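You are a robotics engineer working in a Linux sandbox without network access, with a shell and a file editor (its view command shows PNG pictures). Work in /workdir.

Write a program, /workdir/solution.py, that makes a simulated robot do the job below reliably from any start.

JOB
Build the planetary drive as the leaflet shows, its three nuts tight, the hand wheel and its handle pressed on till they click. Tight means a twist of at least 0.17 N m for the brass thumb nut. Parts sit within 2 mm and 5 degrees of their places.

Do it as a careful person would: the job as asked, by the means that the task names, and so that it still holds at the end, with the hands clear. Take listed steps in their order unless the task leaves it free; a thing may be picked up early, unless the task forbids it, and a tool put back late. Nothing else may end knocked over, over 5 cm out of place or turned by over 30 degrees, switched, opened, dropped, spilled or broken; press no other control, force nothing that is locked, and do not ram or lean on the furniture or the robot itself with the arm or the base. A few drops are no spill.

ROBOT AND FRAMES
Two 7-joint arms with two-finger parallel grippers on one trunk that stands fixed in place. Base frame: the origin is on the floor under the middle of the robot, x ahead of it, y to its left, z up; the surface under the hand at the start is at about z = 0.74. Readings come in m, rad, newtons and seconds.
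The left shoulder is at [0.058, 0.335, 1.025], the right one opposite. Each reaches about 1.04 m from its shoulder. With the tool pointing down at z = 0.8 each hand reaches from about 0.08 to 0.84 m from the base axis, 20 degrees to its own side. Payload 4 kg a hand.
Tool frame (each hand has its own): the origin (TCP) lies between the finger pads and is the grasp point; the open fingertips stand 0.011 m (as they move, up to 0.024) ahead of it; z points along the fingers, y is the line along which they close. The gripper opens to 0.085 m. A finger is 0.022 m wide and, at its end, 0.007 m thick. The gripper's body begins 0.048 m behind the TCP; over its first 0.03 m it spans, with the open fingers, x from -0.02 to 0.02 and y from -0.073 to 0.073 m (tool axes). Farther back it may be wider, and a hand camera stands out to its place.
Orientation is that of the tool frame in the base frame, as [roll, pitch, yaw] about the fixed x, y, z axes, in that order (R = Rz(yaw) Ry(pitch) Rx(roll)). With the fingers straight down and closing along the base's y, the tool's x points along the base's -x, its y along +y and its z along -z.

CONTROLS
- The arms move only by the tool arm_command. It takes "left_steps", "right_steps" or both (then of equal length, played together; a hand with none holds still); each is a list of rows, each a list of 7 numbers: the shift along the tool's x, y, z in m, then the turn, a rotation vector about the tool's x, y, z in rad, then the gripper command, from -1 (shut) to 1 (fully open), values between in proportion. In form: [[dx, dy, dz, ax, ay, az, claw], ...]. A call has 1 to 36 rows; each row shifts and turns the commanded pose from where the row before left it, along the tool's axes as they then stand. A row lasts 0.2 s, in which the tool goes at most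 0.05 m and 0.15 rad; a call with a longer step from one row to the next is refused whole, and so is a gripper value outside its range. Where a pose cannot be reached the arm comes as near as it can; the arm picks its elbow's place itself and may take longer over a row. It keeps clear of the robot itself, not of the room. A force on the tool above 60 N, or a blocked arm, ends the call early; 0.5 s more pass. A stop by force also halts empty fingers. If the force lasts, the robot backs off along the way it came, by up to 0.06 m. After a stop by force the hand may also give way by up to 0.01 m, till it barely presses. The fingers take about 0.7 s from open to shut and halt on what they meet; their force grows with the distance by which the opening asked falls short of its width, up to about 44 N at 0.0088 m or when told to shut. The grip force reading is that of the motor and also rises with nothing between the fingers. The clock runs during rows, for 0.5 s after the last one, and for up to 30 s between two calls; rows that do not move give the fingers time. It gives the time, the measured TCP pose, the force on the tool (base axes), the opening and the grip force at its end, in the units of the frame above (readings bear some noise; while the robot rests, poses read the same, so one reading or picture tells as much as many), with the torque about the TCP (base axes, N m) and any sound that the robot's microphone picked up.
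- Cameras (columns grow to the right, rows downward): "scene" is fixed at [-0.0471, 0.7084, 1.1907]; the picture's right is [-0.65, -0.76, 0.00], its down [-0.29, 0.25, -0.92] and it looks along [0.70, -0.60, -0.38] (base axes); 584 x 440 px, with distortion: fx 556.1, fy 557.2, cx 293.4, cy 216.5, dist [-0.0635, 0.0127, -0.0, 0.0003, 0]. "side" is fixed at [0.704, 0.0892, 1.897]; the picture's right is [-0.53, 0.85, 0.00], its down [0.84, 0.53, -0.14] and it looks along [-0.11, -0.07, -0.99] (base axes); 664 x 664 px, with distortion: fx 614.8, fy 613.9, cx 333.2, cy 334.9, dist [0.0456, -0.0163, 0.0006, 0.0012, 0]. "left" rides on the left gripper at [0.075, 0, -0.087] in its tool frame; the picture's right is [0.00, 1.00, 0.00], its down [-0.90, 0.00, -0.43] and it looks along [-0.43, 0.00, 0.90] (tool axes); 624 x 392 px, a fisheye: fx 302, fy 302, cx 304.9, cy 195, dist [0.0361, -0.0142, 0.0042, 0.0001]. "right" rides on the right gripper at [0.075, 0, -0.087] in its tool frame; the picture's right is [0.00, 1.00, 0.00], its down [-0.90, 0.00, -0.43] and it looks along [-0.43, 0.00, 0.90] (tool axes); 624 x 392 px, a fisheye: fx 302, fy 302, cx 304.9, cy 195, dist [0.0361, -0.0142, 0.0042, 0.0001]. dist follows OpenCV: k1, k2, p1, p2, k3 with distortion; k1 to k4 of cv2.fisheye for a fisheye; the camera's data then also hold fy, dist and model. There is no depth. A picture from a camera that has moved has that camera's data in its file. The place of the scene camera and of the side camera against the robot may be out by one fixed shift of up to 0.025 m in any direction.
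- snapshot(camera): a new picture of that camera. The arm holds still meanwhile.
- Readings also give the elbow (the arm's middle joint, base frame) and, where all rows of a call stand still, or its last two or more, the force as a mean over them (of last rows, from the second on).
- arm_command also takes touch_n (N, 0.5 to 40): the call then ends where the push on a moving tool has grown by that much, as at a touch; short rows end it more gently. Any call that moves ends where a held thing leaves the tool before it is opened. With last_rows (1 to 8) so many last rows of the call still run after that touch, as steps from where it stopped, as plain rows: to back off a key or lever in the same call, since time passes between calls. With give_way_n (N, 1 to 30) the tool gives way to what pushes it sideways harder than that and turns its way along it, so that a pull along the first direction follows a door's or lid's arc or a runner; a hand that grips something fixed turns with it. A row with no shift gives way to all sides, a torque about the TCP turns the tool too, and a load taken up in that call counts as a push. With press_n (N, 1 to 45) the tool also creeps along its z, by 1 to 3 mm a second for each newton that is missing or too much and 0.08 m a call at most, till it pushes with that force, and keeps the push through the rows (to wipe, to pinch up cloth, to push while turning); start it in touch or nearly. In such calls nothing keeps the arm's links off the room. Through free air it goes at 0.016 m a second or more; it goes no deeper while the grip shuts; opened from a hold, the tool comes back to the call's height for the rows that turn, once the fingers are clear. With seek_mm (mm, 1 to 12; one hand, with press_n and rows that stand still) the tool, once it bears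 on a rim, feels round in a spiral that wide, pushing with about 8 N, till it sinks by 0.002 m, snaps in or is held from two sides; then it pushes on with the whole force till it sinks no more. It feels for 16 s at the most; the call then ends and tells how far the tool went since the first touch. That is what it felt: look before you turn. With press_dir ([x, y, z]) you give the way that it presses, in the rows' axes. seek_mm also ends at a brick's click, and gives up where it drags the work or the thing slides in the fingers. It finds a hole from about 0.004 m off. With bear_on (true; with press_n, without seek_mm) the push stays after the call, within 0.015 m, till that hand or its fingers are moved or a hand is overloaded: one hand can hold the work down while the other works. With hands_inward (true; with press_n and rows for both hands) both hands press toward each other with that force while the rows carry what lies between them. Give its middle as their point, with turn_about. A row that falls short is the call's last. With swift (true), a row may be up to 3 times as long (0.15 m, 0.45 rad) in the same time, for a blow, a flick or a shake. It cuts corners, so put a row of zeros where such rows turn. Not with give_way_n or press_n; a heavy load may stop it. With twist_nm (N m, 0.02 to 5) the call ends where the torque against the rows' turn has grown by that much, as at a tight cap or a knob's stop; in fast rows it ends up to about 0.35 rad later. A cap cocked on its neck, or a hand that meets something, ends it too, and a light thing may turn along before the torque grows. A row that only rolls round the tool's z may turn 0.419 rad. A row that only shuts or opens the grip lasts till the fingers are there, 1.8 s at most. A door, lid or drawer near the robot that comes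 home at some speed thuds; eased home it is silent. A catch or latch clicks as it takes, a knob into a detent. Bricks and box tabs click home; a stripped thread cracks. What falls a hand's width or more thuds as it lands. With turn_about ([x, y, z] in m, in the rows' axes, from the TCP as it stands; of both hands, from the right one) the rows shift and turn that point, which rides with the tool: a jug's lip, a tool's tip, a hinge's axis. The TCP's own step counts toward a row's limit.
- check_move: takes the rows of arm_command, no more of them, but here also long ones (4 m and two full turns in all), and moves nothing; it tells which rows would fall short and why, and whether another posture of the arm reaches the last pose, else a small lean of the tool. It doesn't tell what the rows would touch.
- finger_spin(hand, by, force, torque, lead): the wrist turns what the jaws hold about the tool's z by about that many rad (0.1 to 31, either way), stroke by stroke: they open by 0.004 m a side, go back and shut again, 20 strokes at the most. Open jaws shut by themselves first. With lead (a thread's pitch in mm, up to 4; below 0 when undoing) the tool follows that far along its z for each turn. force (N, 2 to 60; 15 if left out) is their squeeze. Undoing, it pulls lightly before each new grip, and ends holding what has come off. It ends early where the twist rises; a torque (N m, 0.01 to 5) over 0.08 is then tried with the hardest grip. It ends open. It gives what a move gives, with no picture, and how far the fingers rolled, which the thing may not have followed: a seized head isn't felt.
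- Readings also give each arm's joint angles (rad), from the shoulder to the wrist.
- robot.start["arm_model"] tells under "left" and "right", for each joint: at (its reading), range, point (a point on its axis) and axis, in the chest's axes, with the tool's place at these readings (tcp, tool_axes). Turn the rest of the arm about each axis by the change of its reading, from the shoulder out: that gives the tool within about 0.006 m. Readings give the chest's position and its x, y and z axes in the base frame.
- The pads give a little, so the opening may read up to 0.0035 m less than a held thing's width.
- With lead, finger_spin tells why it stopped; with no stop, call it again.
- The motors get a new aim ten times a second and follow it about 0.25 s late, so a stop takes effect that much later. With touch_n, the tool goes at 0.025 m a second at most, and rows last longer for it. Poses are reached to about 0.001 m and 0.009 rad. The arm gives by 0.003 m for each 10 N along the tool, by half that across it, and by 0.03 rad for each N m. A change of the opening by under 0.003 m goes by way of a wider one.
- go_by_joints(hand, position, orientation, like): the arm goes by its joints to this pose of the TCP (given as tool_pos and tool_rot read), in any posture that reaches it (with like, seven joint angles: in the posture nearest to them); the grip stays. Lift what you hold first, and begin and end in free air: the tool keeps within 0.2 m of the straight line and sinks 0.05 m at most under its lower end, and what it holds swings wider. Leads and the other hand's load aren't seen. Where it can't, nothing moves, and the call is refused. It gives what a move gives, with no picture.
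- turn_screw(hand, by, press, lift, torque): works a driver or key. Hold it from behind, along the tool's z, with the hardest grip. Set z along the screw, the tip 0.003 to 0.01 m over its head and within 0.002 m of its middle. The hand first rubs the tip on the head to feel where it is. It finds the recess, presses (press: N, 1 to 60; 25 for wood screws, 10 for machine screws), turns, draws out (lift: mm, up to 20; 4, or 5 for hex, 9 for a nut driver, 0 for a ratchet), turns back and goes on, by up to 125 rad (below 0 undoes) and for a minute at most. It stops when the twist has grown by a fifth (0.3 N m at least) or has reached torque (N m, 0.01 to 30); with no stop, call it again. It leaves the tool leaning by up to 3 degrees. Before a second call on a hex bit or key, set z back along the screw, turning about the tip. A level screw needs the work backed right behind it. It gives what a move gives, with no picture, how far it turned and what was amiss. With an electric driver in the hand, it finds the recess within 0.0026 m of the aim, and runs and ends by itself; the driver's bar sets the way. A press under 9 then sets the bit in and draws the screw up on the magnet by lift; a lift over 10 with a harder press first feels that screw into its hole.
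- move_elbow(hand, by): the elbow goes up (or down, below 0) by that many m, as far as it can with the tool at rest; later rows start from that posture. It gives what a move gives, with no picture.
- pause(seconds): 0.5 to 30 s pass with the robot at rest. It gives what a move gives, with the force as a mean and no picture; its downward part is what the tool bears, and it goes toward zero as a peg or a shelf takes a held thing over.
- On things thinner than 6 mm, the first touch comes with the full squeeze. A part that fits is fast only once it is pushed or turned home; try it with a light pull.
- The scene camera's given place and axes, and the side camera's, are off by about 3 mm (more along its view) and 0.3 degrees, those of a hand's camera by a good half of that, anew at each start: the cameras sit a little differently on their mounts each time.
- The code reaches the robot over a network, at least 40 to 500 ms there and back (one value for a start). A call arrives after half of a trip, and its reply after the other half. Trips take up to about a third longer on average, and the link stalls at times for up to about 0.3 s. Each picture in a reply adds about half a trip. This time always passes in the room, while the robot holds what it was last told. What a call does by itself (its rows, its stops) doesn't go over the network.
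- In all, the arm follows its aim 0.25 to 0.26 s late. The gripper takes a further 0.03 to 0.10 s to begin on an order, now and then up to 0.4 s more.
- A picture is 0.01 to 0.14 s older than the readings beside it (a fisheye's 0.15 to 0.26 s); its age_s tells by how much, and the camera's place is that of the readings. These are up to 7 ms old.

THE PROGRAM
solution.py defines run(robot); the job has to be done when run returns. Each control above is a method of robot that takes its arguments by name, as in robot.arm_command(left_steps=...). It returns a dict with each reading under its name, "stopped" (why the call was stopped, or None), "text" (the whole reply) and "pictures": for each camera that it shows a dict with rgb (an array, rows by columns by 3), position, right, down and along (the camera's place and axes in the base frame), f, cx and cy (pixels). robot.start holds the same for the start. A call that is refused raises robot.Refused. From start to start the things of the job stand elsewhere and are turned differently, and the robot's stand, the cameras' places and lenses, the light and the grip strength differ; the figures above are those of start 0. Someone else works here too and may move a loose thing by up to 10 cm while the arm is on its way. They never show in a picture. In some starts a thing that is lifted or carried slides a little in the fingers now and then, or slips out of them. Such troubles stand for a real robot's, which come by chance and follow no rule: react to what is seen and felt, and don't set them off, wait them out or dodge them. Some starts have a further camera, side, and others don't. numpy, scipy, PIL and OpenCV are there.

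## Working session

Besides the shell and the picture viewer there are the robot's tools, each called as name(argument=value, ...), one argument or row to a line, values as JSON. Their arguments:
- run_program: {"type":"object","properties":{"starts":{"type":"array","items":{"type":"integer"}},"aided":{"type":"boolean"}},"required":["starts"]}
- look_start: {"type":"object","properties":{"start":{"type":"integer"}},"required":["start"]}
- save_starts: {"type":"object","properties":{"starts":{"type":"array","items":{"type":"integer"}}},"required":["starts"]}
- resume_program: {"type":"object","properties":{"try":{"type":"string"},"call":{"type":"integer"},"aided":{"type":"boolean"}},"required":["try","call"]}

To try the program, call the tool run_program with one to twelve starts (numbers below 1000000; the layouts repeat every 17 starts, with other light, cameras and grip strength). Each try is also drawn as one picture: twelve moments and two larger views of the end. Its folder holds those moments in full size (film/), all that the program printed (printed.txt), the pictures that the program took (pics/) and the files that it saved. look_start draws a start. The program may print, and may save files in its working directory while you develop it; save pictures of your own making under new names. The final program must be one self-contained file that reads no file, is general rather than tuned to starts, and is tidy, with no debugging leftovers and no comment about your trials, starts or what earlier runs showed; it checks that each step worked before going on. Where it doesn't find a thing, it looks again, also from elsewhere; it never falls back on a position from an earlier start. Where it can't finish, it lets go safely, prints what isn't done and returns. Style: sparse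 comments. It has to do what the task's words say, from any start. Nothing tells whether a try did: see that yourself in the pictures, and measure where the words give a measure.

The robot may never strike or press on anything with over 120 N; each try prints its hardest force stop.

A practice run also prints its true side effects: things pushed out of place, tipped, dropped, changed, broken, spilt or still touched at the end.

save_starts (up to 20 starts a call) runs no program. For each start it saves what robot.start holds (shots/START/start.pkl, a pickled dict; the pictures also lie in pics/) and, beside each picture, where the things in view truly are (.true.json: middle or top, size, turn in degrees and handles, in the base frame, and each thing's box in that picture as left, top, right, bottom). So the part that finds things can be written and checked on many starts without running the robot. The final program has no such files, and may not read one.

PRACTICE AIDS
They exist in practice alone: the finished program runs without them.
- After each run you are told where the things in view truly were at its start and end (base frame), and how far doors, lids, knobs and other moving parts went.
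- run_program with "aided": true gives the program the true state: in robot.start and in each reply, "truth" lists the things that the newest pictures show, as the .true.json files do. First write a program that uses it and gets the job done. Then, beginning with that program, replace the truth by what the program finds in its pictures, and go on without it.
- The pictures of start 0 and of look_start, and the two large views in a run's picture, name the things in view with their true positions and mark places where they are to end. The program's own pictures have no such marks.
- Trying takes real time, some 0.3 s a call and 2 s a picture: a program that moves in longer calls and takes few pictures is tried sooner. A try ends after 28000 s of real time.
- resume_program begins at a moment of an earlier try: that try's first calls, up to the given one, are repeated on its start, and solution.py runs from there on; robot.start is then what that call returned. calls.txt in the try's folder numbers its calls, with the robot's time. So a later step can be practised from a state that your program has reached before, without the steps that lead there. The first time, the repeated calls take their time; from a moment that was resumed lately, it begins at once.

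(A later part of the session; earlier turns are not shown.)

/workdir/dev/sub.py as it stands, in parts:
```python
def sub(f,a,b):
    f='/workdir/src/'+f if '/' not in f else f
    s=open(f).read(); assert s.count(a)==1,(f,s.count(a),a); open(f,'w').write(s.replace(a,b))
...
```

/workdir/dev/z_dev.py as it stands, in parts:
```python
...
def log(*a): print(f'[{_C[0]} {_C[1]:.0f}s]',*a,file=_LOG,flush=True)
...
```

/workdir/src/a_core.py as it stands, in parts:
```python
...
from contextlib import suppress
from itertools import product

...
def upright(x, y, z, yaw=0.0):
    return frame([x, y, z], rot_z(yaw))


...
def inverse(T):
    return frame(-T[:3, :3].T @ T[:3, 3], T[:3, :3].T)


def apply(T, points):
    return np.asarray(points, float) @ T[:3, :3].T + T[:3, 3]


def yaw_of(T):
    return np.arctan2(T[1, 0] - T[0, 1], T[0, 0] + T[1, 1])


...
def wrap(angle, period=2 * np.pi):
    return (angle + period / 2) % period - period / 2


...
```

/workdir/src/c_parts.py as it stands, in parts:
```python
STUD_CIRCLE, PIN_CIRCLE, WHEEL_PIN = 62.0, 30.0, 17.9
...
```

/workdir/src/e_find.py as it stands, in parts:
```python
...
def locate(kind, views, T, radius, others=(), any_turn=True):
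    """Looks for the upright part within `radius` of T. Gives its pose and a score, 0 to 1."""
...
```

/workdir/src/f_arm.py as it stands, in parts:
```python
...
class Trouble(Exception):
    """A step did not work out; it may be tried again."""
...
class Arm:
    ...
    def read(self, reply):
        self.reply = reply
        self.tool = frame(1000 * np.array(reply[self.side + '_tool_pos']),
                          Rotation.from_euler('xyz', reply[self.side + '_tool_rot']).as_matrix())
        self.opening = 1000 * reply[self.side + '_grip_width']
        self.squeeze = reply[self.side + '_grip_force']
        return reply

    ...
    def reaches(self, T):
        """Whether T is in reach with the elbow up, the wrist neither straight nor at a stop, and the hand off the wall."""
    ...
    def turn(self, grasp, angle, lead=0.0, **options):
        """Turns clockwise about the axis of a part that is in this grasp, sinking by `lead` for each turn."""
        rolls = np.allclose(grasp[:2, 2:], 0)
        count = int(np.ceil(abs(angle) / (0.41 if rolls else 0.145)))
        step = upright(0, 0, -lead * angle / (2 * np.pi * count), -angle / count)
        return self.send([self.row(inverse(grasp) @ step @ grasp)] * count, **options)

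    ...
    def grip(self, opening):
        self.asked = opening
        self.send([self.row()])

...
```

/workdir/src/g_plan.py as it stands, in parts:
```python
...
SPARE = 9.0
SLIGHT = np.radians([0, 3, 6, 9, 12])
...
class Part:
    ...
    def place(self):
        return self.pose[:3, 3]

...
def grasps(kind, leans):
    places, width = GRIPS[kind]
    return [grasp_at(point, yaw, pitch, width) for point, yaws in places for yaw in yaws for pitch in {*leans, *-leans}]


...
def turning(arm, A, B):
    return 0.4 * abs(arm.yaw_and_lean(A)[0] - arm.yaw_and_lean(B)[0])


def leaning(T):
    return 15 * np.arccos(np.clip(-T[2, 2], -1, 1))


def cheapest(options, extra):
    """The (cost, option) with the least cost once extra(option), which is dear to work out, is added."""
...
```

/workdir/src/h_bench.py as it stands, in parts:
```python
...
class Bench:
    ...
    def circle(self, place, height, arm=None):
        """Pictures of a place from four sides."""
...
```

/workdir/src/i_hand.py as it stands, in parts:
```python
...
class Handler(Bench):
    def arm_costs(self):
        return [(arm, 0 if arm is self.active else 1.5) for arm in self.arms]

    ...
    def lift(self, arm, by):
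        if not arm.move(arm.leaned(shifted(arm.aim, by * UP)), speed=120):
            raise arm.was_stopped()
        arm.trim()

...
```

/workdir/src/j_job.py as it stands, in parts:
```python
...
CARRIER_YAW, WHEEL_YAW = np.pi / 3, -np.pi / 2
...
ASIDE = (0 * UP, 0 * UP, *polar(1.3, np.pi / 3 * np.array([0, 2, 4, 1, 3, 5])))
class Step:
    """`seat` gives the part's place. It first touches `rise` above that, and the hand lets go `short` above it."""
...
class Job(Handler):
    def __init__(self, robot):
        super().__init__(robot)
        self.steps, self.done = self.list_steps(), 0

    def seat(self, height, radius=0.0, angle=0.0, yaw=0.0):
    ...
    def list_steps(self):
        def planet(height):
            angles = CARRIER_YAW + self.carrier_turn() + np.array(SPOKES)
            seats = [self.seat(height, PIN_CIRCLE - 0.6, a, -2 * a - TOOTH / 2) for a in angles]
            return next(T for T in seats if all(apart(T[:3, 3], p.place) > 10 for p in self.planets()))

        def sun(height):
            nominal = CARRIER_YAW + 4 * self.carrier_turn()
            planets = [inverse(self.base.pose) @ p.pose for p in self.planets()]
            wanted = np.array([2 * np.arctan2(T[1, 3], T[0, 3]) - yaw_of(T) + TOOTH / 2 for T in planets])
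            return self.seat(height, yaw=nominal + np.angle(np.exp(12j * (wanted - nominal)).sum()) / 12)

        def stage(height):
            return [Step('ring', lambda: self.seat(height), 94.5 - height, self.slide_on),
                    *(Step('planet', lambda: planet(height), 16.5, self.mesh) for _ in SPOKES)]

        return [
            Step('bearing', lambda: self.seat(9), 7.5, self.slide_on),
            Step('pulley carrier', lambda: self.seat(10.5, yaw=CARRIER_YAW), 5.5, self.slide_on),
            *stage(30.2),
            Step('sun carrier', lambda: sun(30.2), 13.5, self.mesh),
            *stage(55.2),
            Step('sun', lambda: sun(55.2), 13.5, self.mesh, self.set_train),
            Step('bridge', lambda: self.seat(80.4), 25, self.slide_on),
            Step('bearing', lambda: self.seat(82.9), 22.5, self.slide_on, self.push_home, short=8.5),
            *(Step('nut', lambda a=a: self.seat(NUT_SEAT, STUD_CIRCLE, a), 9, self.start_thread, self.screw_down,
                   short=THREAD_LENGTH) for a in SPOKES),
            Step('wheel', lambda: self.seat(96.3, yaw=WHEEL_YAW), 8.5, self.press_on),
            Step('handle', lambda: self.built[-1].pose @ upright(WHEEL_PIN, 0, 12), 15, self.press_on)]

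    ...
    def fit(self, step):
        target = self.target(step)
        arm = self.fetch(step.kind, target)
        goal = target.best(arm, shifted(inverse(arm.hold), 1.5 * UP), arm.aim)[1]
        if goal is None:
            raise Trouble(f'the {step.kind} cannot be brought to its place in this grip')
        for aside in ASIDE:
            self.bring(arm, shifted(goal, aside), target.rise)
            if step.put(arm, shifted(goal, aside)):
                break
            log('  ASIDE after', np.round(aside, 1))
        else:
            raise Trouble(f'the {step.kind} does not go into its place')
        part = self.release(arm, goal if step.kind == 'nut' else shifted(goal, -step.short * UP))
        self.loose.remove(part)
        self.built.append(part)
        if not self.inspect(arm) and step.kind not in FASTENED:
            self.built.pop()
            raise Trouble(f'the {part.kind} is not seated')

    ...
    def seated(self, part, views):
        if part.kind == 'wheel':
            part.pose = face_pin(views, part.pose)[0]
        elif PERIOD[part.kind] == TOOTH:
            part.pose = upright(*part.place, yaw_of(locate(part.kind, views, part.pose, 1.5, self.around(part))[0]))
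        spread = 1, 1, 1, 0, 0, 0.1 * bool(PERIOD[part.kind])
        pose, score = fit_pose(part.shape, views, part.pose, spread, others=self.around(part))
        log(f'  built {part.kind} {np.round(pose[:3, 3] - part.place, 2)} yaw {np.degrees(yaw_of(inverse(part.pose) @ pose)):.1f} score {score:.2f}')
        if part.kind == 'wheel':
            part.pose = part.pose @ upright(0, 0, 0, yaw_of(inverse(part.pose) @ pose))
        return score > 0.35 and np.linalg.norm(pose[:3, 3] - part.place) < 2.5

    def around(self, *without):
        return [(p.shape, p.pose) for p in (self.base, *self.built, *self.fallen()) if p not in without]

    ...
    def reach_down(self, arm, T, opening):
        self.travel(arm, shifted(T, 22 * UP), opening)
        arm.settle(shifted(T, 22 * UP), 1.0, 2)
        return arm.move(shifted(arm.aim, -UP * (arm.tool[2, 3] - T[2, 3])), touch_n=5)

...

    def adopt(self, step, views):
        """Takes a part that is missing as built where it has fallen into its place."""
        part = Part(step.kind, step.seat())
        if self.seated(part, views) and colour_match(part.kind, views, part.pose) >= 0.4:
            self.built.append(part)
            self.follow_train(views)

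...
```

```bash
cd /workdir; cat dev/endcheck.py; cat dev/main1.py dev/main8.py dev/z_dev.py; ls runs/045_start174; ls runs/045_start174/pics | tail -30
```

```text
# end state of clean runs from the last hand picture: endcheck.py RUN
exec(open('/workdir/dev/case.py').read())
LOUD=False; ims=[]
for d in [x for a in sys.argv[1:] for x in sorted(glob.glob(f'/workdir/runs/{a}*'))]:
    D=d.split('/')[-1]
    last=sorted(glob.glob(d+'/pics/*.json'),key=lambda p:int(p.split('/')[-1].split('_')[0]))
    V=[pv(D,p.split('/')[-1][:-5]) for p in last[-1:]]
    calls=[l.split()[0] for l in open(d+'/calls.txt') if 'snapshot' in l]
    v=V[0]; tip=v.tool[:3,3]
    B=min((upright(x,y,TABLE) for x in (615,665) for y in (-10,40,90,140)),key=lambda T:apart(T[:3,3]+[0,-18,0],tip))
    B,sb=fit_pose(SHAPES['bridge'],V,search(SHAPES['bridge'],V,shifted(B,80.4*UP),4)[0],(3,3,0,0,0,0.02),others=[(SHAPES['wheel'],shifted(B,96.3*UP))]); B=shifted(B,-80.4*UP)
    W=B@upright(0,0,96.3,-np.pi/2); H=W@upright(WHEEL_PIN,0,12)
    T=search(SHAPES['disc'],V,W,1.5,np.arange(-9,10)*0.018,[(SHAPES['handle'],H)])[0]
    T,s=fit_pose(SHAPES['disc'],V,T,(1,1,2,0,0,0.1),others=[(SHAPES['handle'],H)])
    H2,s2=fit_pose(SHAPES['handle'],V,search(SHAPES['handle'],V,H,3)[0],(1,1,2,0,0,0))
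    print(D,'wheel',np.round(T[:3,3]-W[:3,3],1),'yaw %.1f (%.2f)'%(np.degrees(yaw_of(inverse(W)@T)),s),'handle',np.round(H2[:3,3]-H[:3,3],1),'(%.2f)'%s2)
    im=scene(v,[],B[:3,3]+95*UP,135,330,False); cv2.putText(im,D[-3:],(4,16),0,0.55,(255,255,0),1); ims.append(im)
ims+=[ims[0]*0]*(-len(ims)%4)
Image.fromarray(np.vstack([np.hstack(ims[i:i+4]) for i in range(0,len(ims),4)])).save('/tmp/a.png')

_run=run; _init=Job.__init__; _advance=Job.advance
def _init2(self,robot): _init(self,robot); _J.append(self)
def _advance2(self):
    k=min(self.done,len(self.built)); dump(self,f'{k:02d}'); log('=====',k,self.steps[k].kind); return _advance(self)
Job.__init__=_init2; Job.advance=_advance2
def run(robot): _run(Spy(robot))
_A=ASIDE; _fit=Job.fit; _rng=[None]
def _fit2(self,step):
    global ASIDE
    e=polar(ERR,_rng[0].uniform(0,6.28)) * (step.put.__name__!='mesh')
    log('INJECT',np.round(e,1)); ASIDE=[a+e for a in _A]
    return _fit(self,step)
Job.fit=_fit2
_run=run; _init=Job.__init__; _attempt=Job.attempt
def _init2(self,robot):
    _init(self,robot); _J.append(self); _rng[0]=np.random.default_rng(int(abs(self.arms[0].tool[0,3])*1000)%1000)
def _attempt2(self,step):
    dump(self,f'{len(self.built):02d}'); log('=====',len(self.built),step.kind); return _attempt(self,step)
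Job.__init__=_init2; Job.attempt=_attempt2
def run(robot): _run(Spy(robot))
ERR=1.8


import pickle as _pk, base64 as _b64, time as _time, traceback as _tb
np.set_printoptions(suppress=True, linewidth=200)
_LOG=open('log.txt','w')
_C=[0,0.0]
def log(*a): print(f'[{_C[0]} {_C[1]:.0f}s]',*a,file=_LOG,flush=True)
_N=[0]
_view=Arm.view
def _view2(self,reply):
    v=_view(self,reply); _N[0]+=1; v.n=_N[0]
    _pk.dump(dict(png=cv2.imencode('.png',v.rgb)[1],f=v.focal[0],fy=v.focal[1],cx=v.centre[0],cy=v.centre[1],dist=v.dist,tool=v.tool,mount=v.mount,opening=v.opening,side=self.side,
        held=self.held and self.held.kind,hold=self.hold,parts=[(p.kind,p.pose) for p in _J[0].built+_J[0].loose+[_J[0].base] if p] if _J else []),open(f'w_{_N[0]:03d}.pkl','wb'))
    log(f'   (look {_N[0]} {self.side})',np.round(self.reply.get(self.side+'_joint angles',[0]),1))
    return v
Arm.view=_view2
_J=[]
class Spy:
    def __init__(s,r): s.r=r; s.start=r.start; s.Refused=r.Refused
    def __getattr__(s,k):
        f=getattr(s.r,k)
        def g(**kw):
            o=f(**kw); _C[0]+=1; _C[1]=o.get('time',_C[1])
            extra=[l for l in o['text'].split('\n') if not l.startswith(('time:','left_','right_','chest ')) and 'joints allow' not in l and k!='snapshot']
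            if extra: log('   !',k,[e.replace('the force on the tool changed by as much as was asked; the commanded pose now lies on the row\'s line, as far along as the tool got','touch') for e in extra])
            return o
        return g
def dump(job,name):
    st=dict(call=_C[0],base=job.base.pose,leaflet=job.leaflet and job.leaflet.pose,border=job.border,clutter=job.clutter.astype(np.float32),loose=[(p.kind,p.pose) for p in job.loose],built=[(p.kind,p.pose) for p in job.built],
        active=job.arms.index(job.active),arms=[(a.mount,a.aim,a.asked,job.loose.index(a.held) if a.held else None,a.hold) for a in job.arms],shoulders=[a.shoulder for a in job.arms])
    _pk.dump(st,open(f'state_{name}.pkl','wb')); log('STATE',name,'call',_C[0])
def restore(robot,blob):
    st=_pk.loads(_b64.b64decode(blob))
    job=Job(robot); _C[0]=st['call']
    job.base=Part('base',st['base']); job.leaflet=None if st['leaflet'] is None else Part('leaflet',st['leaflet']); job.border=st['border']; job.clutter=st['clutter']
    job.loose=[Part(*p) for p in st['loose']]; job.built=[Part(*p) for p in st['built']]; job.active=job.arms[st['active']]
    for a,(m,aim,asked,held,hold) in zip(job.arms,st['arms']):
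        a.wall=job.base.place[0]+FAR_LEFT[0]; a.mount,a.aim,a.asked,a.hold=m,aim,asked,hold; a.held=None if held is None else job.loose[held]
        if np.linalg.norm(a.aim[:3,3]-a.tool[:3,3])>6 or np.abs(a.aim-a.tool)[:3,:3].max()>0.03: log('DIVERGED',a.side,np.round(a.aim-a.tool,2)[:3].ravel()); a.aim=a.tool
    return job
_send=Arm.send
def _send2(self,rows,**o):
    want=self.aim
    for r in rows: want=want@frame(1000*np.array(r[:3]),rot(r[3:6]))
    ok=_send(self,rows,**o)
    if VERBOSE: log('      .',self.side[0],len(rows),o or '',np.round(self.tool[:3,3]-want[:3,3],1),np.round(1000*rotvec(self.tool[:3,:3]@want[:3,:3].T)),'F',self.force,'w',round(self.opening,1))
    return ok
Arm.send=_send2
VERBOSE=False
def where(arm, goal):
    E = arm.tool @ arm.hold
    return f'{np.round(E[:3, 3] - goal[:3, 3], 2)} rot {np.round(np.degrees(rotvec(E[:3, :3] @ goal[:3, :3].T)), 1)} F {arm.force} w {arm.opening:.1f}'

Arm.force=property(lambda s:np.array(s.reply[s.side+'_force']))
calls.txt
film
film.png
pics
printed.txt
solution.py
736_right.json
736_right.png
738_right.json
738_right.png
740_right.json
740_right.png
742_right.json
742_right.png
760_right.json
760_right.png
762_right.json
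762_right.png
764_right.json
764_right.png
766_right.json
766_right.png
769_right.json
769_right.png
771_right.json
771_right.png
773_right.json
773_right.png
775_right.json
775_right.png
777_right.json
777_right.png
784_right.json
784_right.png
796_right.json
796_right.png
```

```bash
cd /workdir; grep -h "built wheel\|built handle" runs/*/printed.txt | tail -80; grep -n "def face_pin" -A25 src/e_find.py
```

```text
60:def face_pin(views, T):
61-    """The wheel at T, turned so that its pin is where the views show it, and how well they show it."""
62-    near, anywhere = (search(SHAPES['pin'], views, T, 1.0, np.arange(-most, most, 0.06)) for most in (0.27, np.pi))
63-    found, support = anywhere if anywhere[1] > near[1] + 0.06 else near
64-    x, y, _ = apply(inverse(T) @ found, [WHEEL_PIN, 0, 0])
65-    return T @ upright(0, 0, 0, np.arctan2(y, x)), support
66-
67-
68-def locate(kind, views, T, radius, others=(), any_turn=True):
69-    """Looks for the upright part within `radius` of T. Gives its pose and a score, 0 to 1."""
70-    shape, period = SHAPES[kind], PERIOD[kind]
71-    turns = np.arange(0, period, 5 / shape.radius if period > 1 else 0.13) if period and any_turn else (0.0,)
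72-    T, support = search(shape, views, T, radius, np.arange(-2, 3) * np.pi / 45 if kind == 'wheel' else turns, others)
73-    if support <= 0:
74-        return T, 0.0
75-    if kind == 'wheel':
76-        T = face_pin(views, T)[0]
77-    return fit_pose(shape, views, T, FLAT if period else FLAT[:2] + (0,) * 4, (3, 1.5), others)
78-
79-
80-def colour_match(kind, views, T):
81-    """How well the part's top has its colour, less how far its surroundings have that colour too. Glare hides colour."""
82-    shape = SHAPES[kind]
83-
84-    def median(points, glare):
85-        found = [v.sample(np.maximum(likeness(kind if kind in HUES else 'grey', v), glare * likeness('glare', v)),
```

```bash
cd /workdir; grep "built wheel\|built handle\|ASIDE" runs/0{28,29,32,38,39,40,42,43}*/log.txt | cut -c1-150 | tail -120; cat dev/case.py; sed -n 725,800p runs/045_start174/calls.txt | cut -c1-200
```

```text
runs/028_start102/log.txt:[585 1037s]   built wheel [ 0.6  -0.36  1.13] yaw 0.8 score 0.48
runs/028_start102/log.txt:[606 1066s]   built handle [ 0.12 -0.18  0.71] yaw 0.0 score 0.62
runs/028_start103/log.txt:[525 1005s]   built wheel [0.15 0.76 1.08] yaw 1.6 score 0.47
runs/028_start103/log.txt:[543 1031s]   built handle [-0.32  0.16  0.28] yaw 0.0 score 0.55
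runs/028_start104/log.txt:[589 993s]   built wheel [0.74 0.22 1.9 ] yaw 2.0 score 0.48
runs/028_start104/log.txt:[604 1012s]   built handle [ 0.47 -0.29  0.27] yaw 0.0 score 0.51
runs/028_start105/log.txt:[587 1012s]   built wheel [ 0.21 -0.15  1.12] yaw 2.7 score 0.52
runs/028_start105/log.txt:[604 1031s]   built handle [-0.01 -0.74  0.65] yaw 0.0 score 0.60
runs/028_start106/log.txt:[576 950s]   built wheel [ 0.62 -1.11  0.89] yaw 2.2 score 0.37
runs/028_start106/log.txt:[593 973s]   built handle [ 0.04 -0.12  0.44] yaw 0.0 score 0.47
runs/028_start107/log.txt:[580 1170s]   built wheel [-1.13  0.92  1.01] yaw 5.1 score 0.50
runs/028_start107/log.txt:[598 1197s]   built handle [-0.31  0.03  0.09] yaw 0.0 score 0.60
runs/029_start109/log.txt:[555 923s]   built wheel [ 0.57  0.21 -0.53] yaw -1.0 score 0.56
runs/029_start109/log.txt:[575 953s]   built handle [ 0.31 -0.71  0.65] yaw 0.0 score 0.52
runs/029_start110/log.txt:[580 1051s]   built wheel [-0.1   0.06  0.53] yaw 1.8 score 0.52
runs/029_start110/log.txt:[597 1077s]   built handle [ 0.78 -0.76 -0.39] yaw 0.0 score 0.48
runs/029_start111/log.txt:[537 930s]   built wheel [ 0.36 -0.15 -0.42] yaw -1.2 score 0.57
runs/029_start111/log.txt:[576 983s]   built handle [ 0.96 -0.23 -0.25] yaw 0.0 score 0.49
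runs/029_start112/log.txt:[632 1020s]   built wheel [-0.02  0.11 -0.44] yaw 1.7 score 0.52
runs/029_start112/log.txt:[650 1048s]   built handle [ 0.18 -0.5   0.3 ] yaw 0.0 score 0.64
runs/029_start113/log.txt:[561 1051s]   built wheel [ 0.02 -0.53  0.2 ] yaw 3.8 score 0.60
runs/029_start113/log.txt:[632 1174s]   built handle [ 0.59 -0.79  0.38] yaw 0.0 score 0.64
runs/032_start108/log.txt:[873 1556s]   built wheel [ 0.53 -0.37 -0.24] yaw -0.9 score 0.53
runs/032_start108/log.txt:[915 1634s]   built handle [ 1.2  -0.11 -0.19] yaw 0.0 score 0.41
runs/032_start114/log.txt:[575 1067s]   built wheel [ 0.93 -0.03 -0.2 ] yaw -1.9 score 0.44
runs/032_start114/log.txt:[592 1092s]   built handle [-0.5  -0.27 -0.15] yaw 0.0 score 0.42
runs/032_start115/log.txt:[510 890s]   built wheel [ 0.31 -0.16 -0.4 ] yaw 3.0 score 0.47
runs/032_start115/log.txt:[529 917s]   built handle [-0.4  -0.98  0.95] yaw 0.0 score 0.58
runs/032_start116/log.txt:[628 1208s]   built wheel [-0.29 -0.15 -0.53] yaw 1.4 score 0.52
runs/032_start116/log.txt:[643 1231s]   built handle [ 0.29 -0.01  0.07] yaw 0.0 score 0.56
runs/032_start117/log.txt:[567 1099s]   built wheel [ 0.23 -0.34 -0.43] yaw 2.8 score 0.48
runs/032_start117/log.txt:[583 1123s]   built handle [-0.18 -0.29  0.73] yaw 0.0 score 0.54
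runs/032_start118/log.txt:[556 1024s]   built wheel [ 0.64  0.07 -0.64] yaw 1.8 score 0.50
runs/032_start118/log.txt:[574 1053s]   built handle [ 0.07 -0.63 -0.23] yaw 0.0 score 0.63
runs/038_start130/log.txt:[592 1098s]   built wheel [ 0.1  -0.38 -0.37] yaw 4.1 score 0.49
runs/038_start130/log.txt:[616 1132s]   built handle [-1.31 -0.27  0.34] yaw 0.0 score 0.60
runs/038_start131/log.txt:[578 963s]   built wheel [0.35 0.32 0.19] yaw -0.4 score 0.46
runs/038_start131/log.txt:[596 985s]   built handle [-1.74 -0.55  0.77] yaw 0.0 score 0.48
runs/038_start132/log.txt:[546 1087s]   built wheel [-0.24 -0.19 -0.28] yaw 5.1 score 0.50
runs/038_start132/log.txt:[564 1119s]   built handle [-0.2  -0.76  0.5 ] yaw 0.0 score 0.59
runs/038_start133/log.txt:[634 1142s]   built wheel [ 0.03  0.73 -0.1 ] yaw 2.1 score 0.54
runs/038_start133/log.txt:[653 1171s]   built handle [-0.22 -0.54  0.27] yaw 0.0 score 0.60
runs/038_start134/log.txt:[602 1098s]   built wheel [ 0.4  -0.12 -0.78] yaw 2.0 score 0.52
runs/038_start134/log.txt:[618 1120s]   ASIDE after [0. 0. 0.]
runs/038_start134/log.txt:[626 1128s]   ASIDE after [0. 0. 0.]
runs/038_start134/log.txt:[635 1137s]   ASIDE after [1.3 0.  0. ]
runs/038_start134/log.txt:[644 1146s]   ASIDE after [-0.6  1.1  0. ]
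runs/038_start134/log.txt:[660 1164s]   built handle [ 0.67 -0.67 -0.05] yaw 0.0 score 0.62
runs/038_start135/log.txt:[565 984s]   built wheel [ 0.19 -0.11  0.02] yaw -0.2 score 0.48
runs/038_start135/log.txt:[593 1023s]   built handle [-1.08 -0.09  0.51] yaw 0.0 score 0.60
runs/039_start136/log.txt:[667 1209s]   built wheel [ 0.37  0.3  -1.16] yaw -1.1 score 0.52
runs/039_start136/log.txt:[687 1240s]   built handle [0.61 0.16 0.93] yaw 0.0 score 0.66
runs/039_start137/log.txt:[640 1091s]   built wheel [-0.79 -0.34 -0.79] yaw 2.1 score 0.59
runs/039_start137/log.txt:[662 1117s]   built handle [-1.02 -0.41 -0.06] yaw 0.0 score 0.61
runs/039_start138/log.txt:[651 1229s]   built wheel [ 0.26 -0.23 -0.31] yaw -1.2 score 0.60
runs/039_start138/log.txt:[668 1253s]   built handle [ 0.93 -0.29 -0.25] yaw 0.0 score 0.51
runs/039_start139/log.txt:[345 569s]   ASIDE after [0. 0. 0.]
runs/039_start139/log.txt:[616 1206s]   built wheel [0.07 0.16 0.02] yaw -2.7 score 0.54
runs/039_start139/log.txt:[633 1230s]   built handle [ 0.09 -0.32  0.71] yaw 0.0 score 0.53
runs/039_start140/log.txt:[664 1281s]   built wheel [ 0.27 -0.02 -0.18] yaw 1.0 score 0.48
runs/039_start140/log.txt:[679 1305s]   built handle [-0.04  0.19  0.3 ] yaw 0.0 score 0.47
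runs/039_start143/log.txt:[535 1035s]   built wheel [ 1.02 -0.12 -0.9 ] yaw -4.8 score 0.61
runs/039_start143/log.txt:[552 1065s]   built handle [ 0.59 -0.69  0.57] yaw 0.0 score 0.62
runs/039_start144/log.txt:[613 1369s]   built wheel [0.11 0.25 0.29] yaw -1.2 score 0.58
runs/039_start144/log.txt:[629 1402s]   built handle [ 0.59 -0.   -0.23] yaw 0.0 score 0.47
runs/039_start145/log.txt:[573 989s]   built wheel [-0.59  0.72 -0.22] yaw 1.1 score 0.52
runs/039_start145/log.txt:[645 1104s]   built handle [1.53 0.14 0.92] yaw 0.0 score 0.52
runs/039_start146/log.txt:[634 1104s]   built wheel [ 0.28 -0.13 -0.46] yaw -0.6 score 0.49
runs/039_start146/log.txt:[651 1131s]   built handle [0.71 0.24 0.43] yaw 0.0 score 0.58
runs/039_start147/log.txt:[540 1025s]   built wheel [ 0.23  0.33 -0.81] yaw 1.3 score 0.46
runs/039_start147/log.txt:[560 1053s]   built handle [-0.08  0.04  0.54] yaw 0.0 score 0.54
runs/039_start148/log.txt:[621 1054s]   built wheel [0.03 0.29 0.1 ] yaw -0.3 score 0.45
runs/039_start148/log.txt:[639 1074s]   built handle [-0.16 -0.13  0.29] yaw 0.0 score 0.44
runs/043_start52/log.txt:[845 1622s]   built wheel [ 0.2   0.06 -0.32] yaw -0.8 score 0.61
runs/043_start52/log.txt:[862 1650s]   built wheel [ 0.    0.08 -1.33] yaw -0.5 score 0.47
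runs/043_start52/log.txt:[913 1733s]   built handle [-0.16 -0.27  0.05] yaw 0.0 score 0.58
runs/043_start58/log.txt:[492 876s]   ASIDE after [0. 0. 0.]
runs/043_start58/log.txt:[923 1871s]   built wheel [-0.79  0.61 -0.08] yaw 4.4 score 0.49
runs/043_start58/log.txt:[943 1913s]   built wheel [-0.37  0.1  -0.32] yaw 2.0 score 0.45
runs/043_start58/log.txt:[997 2016s]   built wheel [-0.46  0.33 -0.46] yaw 2.7 score 0.47
runs/043_start58/log.txt:[1016 2044s]   built handle [-0.42  0.22  0.35] yaw 0.0 score 0.63
runs/043_start67/log.txt:[804 1715s]   built wheel [ 0.29  0.34 -0.26] yaw -1.5 score 0.56
runs/043_start67/log.txt:[822 1756s]   built wheel [ 0.26  0.41 -1.22] yaw -1.1 score 0.46
runs/043_start67/log.txt:[840 1791s]   built handle [ 0.64  0.21 -0.11] yaw 0.0 score 0.48
import sys,glob,json; sys.path.insert(0,'/workdir/dev')
def log(*a):
    if LOUD: print(*a)
LOUD=True
exec(open('/workdir/dev/dv.py').read())
for f in sorted(glob.glob('/workdir/src/[f-j]_*.py')): exec(open(f).read())
def pv(run,name):
    c=json.load(open(f'/workdir/runs/{run}/pics/{name}.json')); c['rgb']=cv2.imread(f'/workdir/runs/{run}/pics/{name}.png')[...,::-1]
    return View(c,camT(c)@inverse(MOUNT0),MOUNT0,85)
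def stack(base,n):
    """Known (kind, pose) pairs after n steps."""
    j=Job.__new__(Job); j.base=Part('base',base); j.built=[]; j.loose=[]
    for s in j.list_steps()[:n]: j.built.append(Part(s.kind,s.seat()))
    return [('base',base)]+[(p.kind,p.pose) for p in j.built]
class R: pass
def bench(start,known,fallen):
    r=R(); r.start=pickle.load(open(f'/workdir/shots/{start%17}/start.pkl','rb'))
    job=Job(r); job.base=Part('base',[T for k,T in known if k=='base'][0]); job.built=[Part(k,T) for k,T in known if k!='base']; job.loose=[fallen]
    job.active=job.arms[0]
    for a in job.arms: a.can_follow=lambda *p:True
    return job
def after(run,text):
    L=open(f'/workdir/runs/{run}/log.txt').read().split('\n'); i=[n for n,l in enumerate(L) if text in l][0]
    n=int([l for l in L[i:] if '(look' in l][0].split('look')[1].split()[0]); return n,wraw(run,n)['parts']
725 1166.8 s arm_command
726 1167.8 s arm_command
727 1168.8 s arm_command
728 1171.5 s arm_command
729 1171.6 s snapshot
730 1172.5 s arm_command
731 1173.4 s arm_command
732 1174.2 s arm_command
733 1174.9 s arm_command
734 1175.7 s arm_command
735 1177.7 s arm_command
736 1178.6 s arm_command
737 1179.6 s arm_command
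738 1180.8 s arm_command
739 1182.7 s arm_command
740 1182.8 s snapshot
741 1187.3 s arm_command
```

```bash
cd /workdir; cat src/d_vision.py; sed -n 1,60p src/e_find.py
```

```text
# ---------------------------------------------------------------- pictures

class View:
    """One hand-camera picture. `tool` is the TCP's frame, `mount` the camera's frame in it."""

    def __init__(self, picture, tool, mount, opening):
        self.rgb = np.ascontiguousarray(picture['rgb'])
        self.focal = np.array([picture['f'], picture.get('fy', picture['f'])], float)
        self.centre = np.array([picture['cx'], picture['cy']], float)
        self.dist = np.array(picture['dist'], float)
        self.tool, self.mount, self.opening = tool, mount, opening
        self.size = np.array(self.rgb.shape[1::-1])
        self.smooth = cv2.GaussianBlur(self.rgb.astype(np.float32), (0, 0), 0.6)
        self.field, self.tint = edge_field(self.smooth), None

    @property
    def camera(self):
        return self.tool @ self.mount

    def pixels(self, q):
        r = np.hypot(q[..., 0], q[..., 1]) + 1e-9
        angle = np.arctan2(r, q[..., 2])
        k, a2 = self.dist, angle * angle
        scale = angle * (1 + a2 * (k[0] + a2 * (k[1] + a2 * (k[2] + a2 * k[3])))) / r
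        return q[..., :2] * scale[..., None] * self.focal + self.centre

    def project(self, points):
        return self.pixels(apply(inverse(self.camera), points))

    def sample(self, image, uv):
        uv = uv.astype(np.float32)
        return cv2.remap(image, uv[..., 0], uv[..., 1], cv2.INTER_LINEAR, borderMode=cv2.BORDER_REPLICATE)

    def sees(self, points):
        """Which points lie inside the picture and are not behind the gripper."""
        uv = self.project(points)
        seen = ((uv > 3) & (uv < self.size - 4)).all(-1)
        seen &= np.linalg.norm((uv - self.centre) / self.focal, axis=-1) < 1.04
        eye = self.mount[:3, 3]
        ray = apply(inverse(self.tool), points) - eye
        ray[np.abs(ray) < 1e-6] = 1e-6
        for low, high in finger_boxes(self.opening):
            a, b = (low - 1 - eye) / ray, (high + 1 - eye) / ray
            enter, leave = np.minimum(a, b).max(-1), np.maximum(a, b).min(-1)
            seen &= (enter > leave) | (enter > 1)
        return seen


def visible_edges(shape, T, view, others=()):
    """Edge points of `shape` at T that the view shows, past the (shape, pose) pairs in `others`."""
    eye = view.camera[:3, 3]
    points, directions = shape.edges(apply(inverse(T), eye))
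    world = apply(T, points)
    keep = view.sees(world) & (np.linalg.norm(
        view.project(apply(T, points + directions)) - view.project(world), axis=1)
        > 0.3 * view.focal[0] / np.linalg.norm(world - eye, axis=1))
    for other, pose in others:
        if keep.any():
            back = inverse(pose)
            keep[keep] = ~other.hides(apply(back, world[keep] + 0.3 * UP), apply(back, eye))
    return points[keep], directions[keep]


def image_normals(view, to_camera, points, directions):
    uv = view.pixels(apply(to_camera, points))
    along = view.pixels(apply(to_camera, points + 0.1 * directions)) - uv
    along /= np.linalg.norm(along, axis=1)[:, None] + 1e-12
    return uv, along[:, ::-1] * [1, -1]


def nearest_edges(view, uv, normal, reach):
    """For each point, the offset along its normal to the likeliest edge, and a weight for it."""
    steps = np.arange(-np.ceil(reach) - 1.5, np.ceil(reach) + 1.6, 0.5)
    profile = view.sample(view.smooth, uv[:, None] + normal[:, None] * steps[:, None])
    slope = np.linalg.norm(profile[:, 2:] - profile[:, :-2], axis=2)
    before, here, after = slope[:, :-2], slope[:, 1:-1], slope[:, 2:]
    at = steps[2:-2]
    peak = (here >= before) & (here > after)
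    best = np.argmax(peak * np.sqrt(here) * np.exp(-0.5 * (at / (0.6 * reach)) ** 2), axis=1)
    pick = np.arange(len(uv)), best
    offset = at[best] + 0.25 * (before[pick] - after[pick]) / np.minimum(before[pick] - 2 * here[pick] + after[pick], -1e-3)
    strength = here[pick] ** 2
    return offset, peak[pick] * strength / (strength + 8.0 ** 2)


def align(shape, views, place, spread, reaches=(4, 2.5, 1.5), others=()):
    """Edge fit. place(x, view) gives the part's pose and the camera's; spread is how free each of x is.

    Gives x and a score, 0 to 1."""
    spread = np.asarray(spread, float)
    x, free = np.zeros(len(spread)), np.flatnonzero(spread)
    score = 0.0

    def to_camera(x, view):
        part, camera = place(x, view)
        return inverse(camera) @ part

    for reach in reaches:
        edges = [(v, *visible_edges(shape, v.camera @ to_camera(x, v), v, others)) for v in views]
        edges = [e for e in edges if len(e[1]) > 5]
        if not edges:
            return x, 0.0
        for _ in range(3):
            J, error, weight = [], [], []
            for view, points, directions in edges:
                uv, normal = image_normals(view, to_camera(x, view), points, directions)
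                offset, trust = nearest_edges(view, uv, normal, reach)
                columns = []
                for i in free:
                    step = np.zeros(len(x))
                    step[i] = 1e-3 * spread[i]
                    columns.append(((view.pixels(apply(to_camera(x + step, view), points)) - uv) * normal).sum(1) * 1e3)
                J.append(np.array(columns).T)
                error.append(offset)
                weight.append(trust)
            J, error, weight = np.vstack(J), np.concatenate(error), np.concatenate(weight)
            step, prior = np.zeros(len(free)), x[free] / spread[free]
            for _ in range(4):
                w = weight / (1 + ((error - J @ step) / (0.35 * reach)) ** 2)
                step = np.linalg.solve((J.T * w) @ J + np.eye(len(free)), (J.T * w) @ error - prior)
            x[free] += step * spread[free]
        score = float(np.mean(weight * np.exp(-((error - J @ step) / 0.8) ** 2)))
    return x, score


def fit_pose(shape, views, T, spread, reaches=(4, 2.5, 1.5), others=()):
    """Refines T; spread is per shift along and turn about the base axes. Gives the pose and a score, 0 to 1."""
    x, score = align(shape, views, lambda x, view: (nudged(T, x), view.camera), spread, reaches, others)
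    return nudged(T, x), score


def edge_field(image):
    """Per pixel, the doubled angle of the edge's normal as a vector of length 0 (flat) to 1."""
    gx, gy = (cv2.Sobel(image, cv2.CV_32F, *d) / 8 for d in ((1, 0), (0, 1)))
    xx, yy, xy = (gx * gx).sum(2), (gy * gy).sum(2), (gx * gy).sum(2)
    total = xx + yy
    floor = 25 + 0.5 * cv2.GaussianBlur(total, (0, 0), 2.0)
    return cv2.GaussianBlur(np.dstack([xx - yy, 2 * xy]) / (total + floor)[..., None], (0, 0), 0.7)


def search(shape, views, T, radius, turns=(0.0,), others=(), axes=np.eye(3)[:2]):
    """Tries T at each of `turns` about its own axis, shifted along two axes. Gives the best pose and its support."""
    step = 1.4 * min(np.linalg.norm(v.camera[:3, 3] - T[:3, 3]) / v.focal[0] for v in views)
    line = np.arange(-np.ceil(radius / step), np.ceil(radius / step) + 1) * step
    shifts = np.stack(np.meshgrid(line, line), -1).reshape(-1, 2)
    shifts = shifts[np.linalg.norm(shifts, axis=1) <= radius + step / 2]
    best = (T, -1.0)
    for turn in turns:
        pose = T @ upright(0, 0, 0, turn)
        total, count = np.zeros(len(shifts)), 0
        for view in views:
            points, directions = visible_edges(shape, pose, view, others)
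            every = len(points) // 300 + 1
            points, directions = points[::every], directions[::every]
            if len(points) < 5:
                continue
            uv, normal = image_normals(view, inverse(view.camera) @ pose, points, directions)
            moves = np.array([view.project(apply(pose, points) + a) - uv for a in axes])
            field = view.sample(view.field, uv + np.tensordot(shifts, moves, 1))
            total += field[..., 0] @ (normal[:, 0] ** 2 - normal[:, 1] ** 2) + field[..., 1] @ (2 * normal.prod(1))
            count += len(points)
        i = np.argmax(total)
        if count and total[i] / count > best[1]:
            best = shifted(pose, shifts[i] @ axes), total[i] / count
    return best


# ---------------------------------------------------------------- finding parts

TABLE = 740.0
SHAPES = make_shapes()
HUES = {'ring': (184, 14), 'planet': (22, 9), 'sun carrier': (45, 8), 'sun': (2, 9), 'bridge': (222, 14),
        'nut': (40, 9), 'handle': (125, 25)}
# Turn after which a part looks the same again; 0 for round ones.
PERIOD = {'base': THIRD, 'bearing': 0, 'pulley carrier': THIRD, 'ring': THIRD, 'planet': TOOTH, 'sun carrier': THIRD,
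          'sun': TOOTH, 'bridge': THIRD, 'nut': 0, 'wheel': 2 * np.pi, 'handle': 0}
# Thickness, and radii of the circles on top.
DISCS = {'wheel': (12.0, (26.2, 4.0)), 'bearing': (7.8, (12.9, 10.9, 6.9, 5.2))}
FLAT = (4, 4, 0, 0, 0, 0.15)


def ramp(value, start, end):
    return np.clip((value - start) / (end - start), 0, 1)


def tint(view):
    """Hue, saturation and brightness of each pixel, with the grey of the table taken as white."""
    if view.tint is None:
        rgb = view.smooth[:250, 60:-60].reshape(-1, 3)[::7] + 1
        grey = rgb[(np.ptp(rgb, axis=1) < 0.3 * rgb.max(1)) & (rgb.max(1) > 0.8 * np.median(rgb.max(1)))]
        white = np.percentile(grey if len(grey) else rgb, 60, axis=0).astype(np.float32)
        view.tint = cv2.cvtColor(view.smooth / white, cv2.COLOR_RGB2HSV)
    return view.tint


def likeness(kind, view):
    """Per pixel, how much it looks like that kind of part."""
    hue, saturation, value = np.moveaxis(tint(view), 2, 0)
    if kind in HUES:
        middle, width = HUES[kind]
        pale = 0.1 if kind == 'nut' else 0.2
        return np.exp(-(wrap(hue - middle, 360) / width) ** 4) * ramp(saturation, pale, pale + 0.2)
    if kind == 'glare':
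        return np.maximum(ramp(value, 1.15, 1.3), ramp(view.smooth.min(2), 215, 235))
    busy = ramp(cv2.GaussianBlur(np.abs(value - cv2.GaussianBlur(value, (0, 0), 3.0)), (0, 0), 1.5), 0.015, 0.07)
    if kind == 'clutter':
        return busy
    plain = cv2.erode(ramp(saturation, 0.35, 0.25), np.ones((5, 5)))
    dark = ramp(value, 0.95, 0.6)
    return plain * {'base': dark, 'wheel': np.maximum(dark, 0.7 * busy), 'bearing': busy, 'grey': 1,
                    'pulley carrier': np.maximum(busy, ramp(value, 1.15, 1.3))}[kind]


def clarity(view, points):
    """How well a view shows things on the table at these points: best from near and from above."""
    ray = view.camera[:3, 3] - points
    distance = np.linalg.norm(ray, axis=-1)
    return view.sees(points) * (np.maximum(ray[..., 2], 0) / distance) ** 3 * 300 / distance


def clearest(views, points):
    """Up to three views that show these points well."""
    ranked = sorted(((clarity(v, points).mean(), v) for v in views), key=lambda pair: -pair[0])
    return [v for value, v in ranked[:3] if value >= 0.25 * ranked[0][0]]


def face_pin(views, T):
```

```bash
cd /workdir; cat dev/sub.py; cat dev/build.py dev/final.py; cat > /tmp/e.py <<'EOF'
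exec(open('/workdir/dev/sub.py').read())
sub('a_core.py','from itertools import product','from itertools import cycle, product')
sub('j_job.py',"""        self.steps, self.done = self.list_steps(), 0
""","""        self.steps, self.done, self.pin_aims = self.list_steps(), 0, cycle(ASIDE)
""")
sub('j_job.py',"""yaw=WHEEL_YAW), 8.5, self.press_on),
            Step('handle', lambda: self.built[-1].pose @ upright(WHEEL_PIN, 0, 12), 15, self.press_on)]""",
"""yaw=WHEEL_YAW), 8.5, self.press_on, self.find_pin),
            Step('handle', lambda: self.built[-1].pose @ upright(WHEEL_PIN, 0, 12), 15, self.press_on, self.set_wheel)]""")
sub('j_job.py',"""        for aside in ASIDE:
""","""        # A handle that misses its pin tips in the fingers and cranks the wheel, so it gets one try to a grip.
        for aside in [next(self.pin_aims)] if step.kind == 'handle' else ASIDE:
""")
sub('j_job.py',"""        if part.kind == 'wheel':
            part.pose = part.pose @ upright(0, 0, 0, yaw_of(inverse(part.pose) @ pose))
        return score > 0.35 and np.linalg.norm(pose[:3, 3] - part.place) < 2.5
""","""        seated = score > 0.35 and np.linalg.norm(pose[:3, 3] - part.place) < 2.5
        if seated and part.kind == 'wheel':
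            part.pose = upright(*pose[:2, 3], part.place[2], yaw_of(pose))
        return seated
""")
sub('j_job.py',"""    def adopt(self, step, views):""","""    def find_pin(self):
        self.seated(self.built[-1], self.circle(self.base.place, 170))

    def set_wheel(self):
        \"\"\"Cranks the wheel till its handle stands as on the leaflet.\"\"\"
        wheel, handle = self.built[-2:]

        def swing(angle):
            return wheel.pose @ upright(0, 0, 0, -angle) @ inverse(wheel.pose)

        for _ in range(4):
            pose, score = locate('handle', self.circle(self.base.place, 180), handle.pose, 9, self.around(handle))
            if score < 0.3:
                raise Trouble('the handle is not seen on the wheel')
            handle.pose = pose
            x, y, _ = handle.place - wheel.place
            angle = wrap(np.arctan2(y, x) - yaw_of(self.base.pose) - WHEEL_YAW)
            log(f'  crank off {np.degrees(angle):.1f} radius {np.hypot(x, y):.1f} score {score:.2f}')
            if abs(angle) < 0.05:
                return
            poses = [pose @ grasp for grasp in grasps('handle', SLIGHT)]
            _, (arm, T) = cheapest([(penalty + leaning(T) + turning(arm, arm.aim, T), (arm, T))
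                                    for arm, penalty in self.arm_costs() for T in poses
                                    if all(arm.reaches(swing(a) @ T) for a in np.linspace(0, angle, 7))], lambda *_: 0)
            self.reach_down(arm, T, handle.width + SPARE)
            arm.grip(handle.width - 4)
            before = arm.tool
            arm.turn(inverse(wheel.pose) @ T, angle, touch_n=10)
            handle.pose = upright(*apply(arm.tool @ inverse(before), handle.place)[:2], handle.place[2])
            arm.grip(handle.width + SPARE)
            self.lift(arm, 30)
        raise Trouble('the handle does not come to stand as on the leaflet')

    def adopt(self, step, views):""")
EOF
python /tmp/e.py; diff bak/src_044/j_job.py src/j_job.py | head -80
```

```text
def sub(f,a,b):
    f='/workdir/src/'+f if '/' not in f else f
    s=open(f).read(); assert s.count(a)==1,(f,s.count(a),a); open(f,'w').write(s.replace(a,b))
def cut(f,a,b,new):
    f='/workdir/src/'+f if '/' not in f else f
    s=open(f).read(); i=s.index(a); j=s.index(b,i) if b else len(s); open(f,'w').write(s[:i]+new+s[j:])
import sys,glob,base64,pickle
# usage: build.py main.py [state.pkl]
s=''.join(open(f).read() for f in sorted(glob.glob('/workdir/src/[a-y]_*.py')))+open('/workdir/dev/z_dev.py').read()
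blob=None
if len(sys.argv)>2:
    b=open(sys.argv[2],'rb').read(); blob=base64.b64encode(b).decode(); print('call',pickle.loads(b)['call'])
s+=f'\nBLOB={blob!r}\n'+open(sys.argv[1]).read()
open('/workdir/solution.py','w').write(s); compile(s,'s','exec')
import glob,re,ast
s=''.join(open(f).read() for f in sorted(glob.glob('/workdir/src/[a-y]_*.py')))
out=[]
for l in s.split('\n'):
    if l.strip().startswith('log('): continue
    out.append(l)
s='\n'.join(out)
assert not re.search(r'\blog\(|[^.]\bwhere\(|_tb|open\(',s), re.search(r'\blog\(|[^.]\bwhere\(|_tb|open\(',s)
compile(s,'s','exec')
open('/workdir/solution.py','w').write(s); print(len(out),'lines')
20c20
<         self.steps, self.done = self.list_steps(), 0
---
>         self.steps, self.done, self.pin_aims = self.list_steps(), 0, cycle(ASIDE)
68,69c68,69
<             Step('wheel', lambda: self.seat(96.3, yaw=WHEEL_YAW), 8.5, self.press_on),
<             Step('handle', lambda: self.built[-1].pose @ upright(WHEEL_PIN, 0, 12), 15, self.press_on)]
---
>             Step('wheel', lambda: self.seat(96.3, yaw=WHEEL_YAW), 8.5, self.press_on, self.find_pin),
>             Step('handle', lambda: self.built[-1].pose @ upright(WHEEL_PIN, 0, 12), 15, self.press_on, self.set_wheel)]
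82c82,83
<         for aside in ASIDE:
---
>         # A handle that misses its pin tips in the fingers and cranks the wheel, so it gets one try to a grip.
>         for aside in [next(self.pin_aims)] if step.kind == 'handle' else ASIDE:
176,178c177,180
<         if part.kind == 'wheel':
<             part.pose = part.pose @ upright(0, 0, 0, yaw_of(inverse(part.pose) @ pose))
<         return score > 0.35 and np.linalg.norm(pose[:3, 3] - part.place) < 2.5
---
>         seated = score > 0.35 and np.linalg.norm(pose[:3, 3] - part.place) < 2.5
>         if seated and part.kind == 'wheel':
>             part.pose = upright(*pose[:2, 3], part.place[2], yaw_of(pose))
>         return seated
309a312,344
> 
>     def find_pin(self):
>         self.seated(self.built[-1], self.circle(self.base.place, 170))
> 
>     def set_wheel(self):
>         """Cranks the wheel till its handle stands as on the leaflet."""
>         wheel, handle = self.built[-2:]
> 
>         def swing(angle):
>             return wheel.pose @ upright(0, 0, 0, -angle) @ inverse(wheel.pose)
> 
>         for _ in range(4):
>             pose, score = locate('handle', self.circle(self.base.place, 180), handle.pose, 9, self.around(handle))
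>             if score < 0.3:
>                 raise Trouble('the handle is not seen on the wheel')
>             handle.pose = pose
>             x, y, _ = handle.place - wheel.place
>             angle = wrap(np.arctan2(y, x) - yaw_of(self.base.pose) - WHEEL_YAW)
>             log(f'  crank off {np.degrees(angle):.1f} radius {np.hypot(x, y):.1f} score {score:.2f}')
>             if abs(angle) < 0.05:
>                 return
>             poses = [pose @ grasp for grasp in grasps('handle', SLIGHT)]
>             _, (arm, T) = cheapest([(penalty + leaning(T) + turning(arm, arm.aim, T), (arm, T))
>                                     for arm, penalty in self.arm_costs() for T in poses
>                                     if all(arm.reaches(swing(a) @ T) for a in np.linspace(0, angle, 7))], lambda *_: 0)
>             self.reach_down(arm, T, handle.width + SPARE)
>             arm.grip(handle.width - 4)
>             before = arm.tool
>             arm.turn(inverse(wheel.pose) @ T, angle, touch_n=10)
>             handle.pose = upright(*apply(arm.tool @ inverse(before), handle.place)[:2], handle.place[2])
>             arm.grip(handle.width + SPARE)
>             self.lift(arm, 30)
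>         raise Trouble('the handle does not come to stand as on the leaflet')
```

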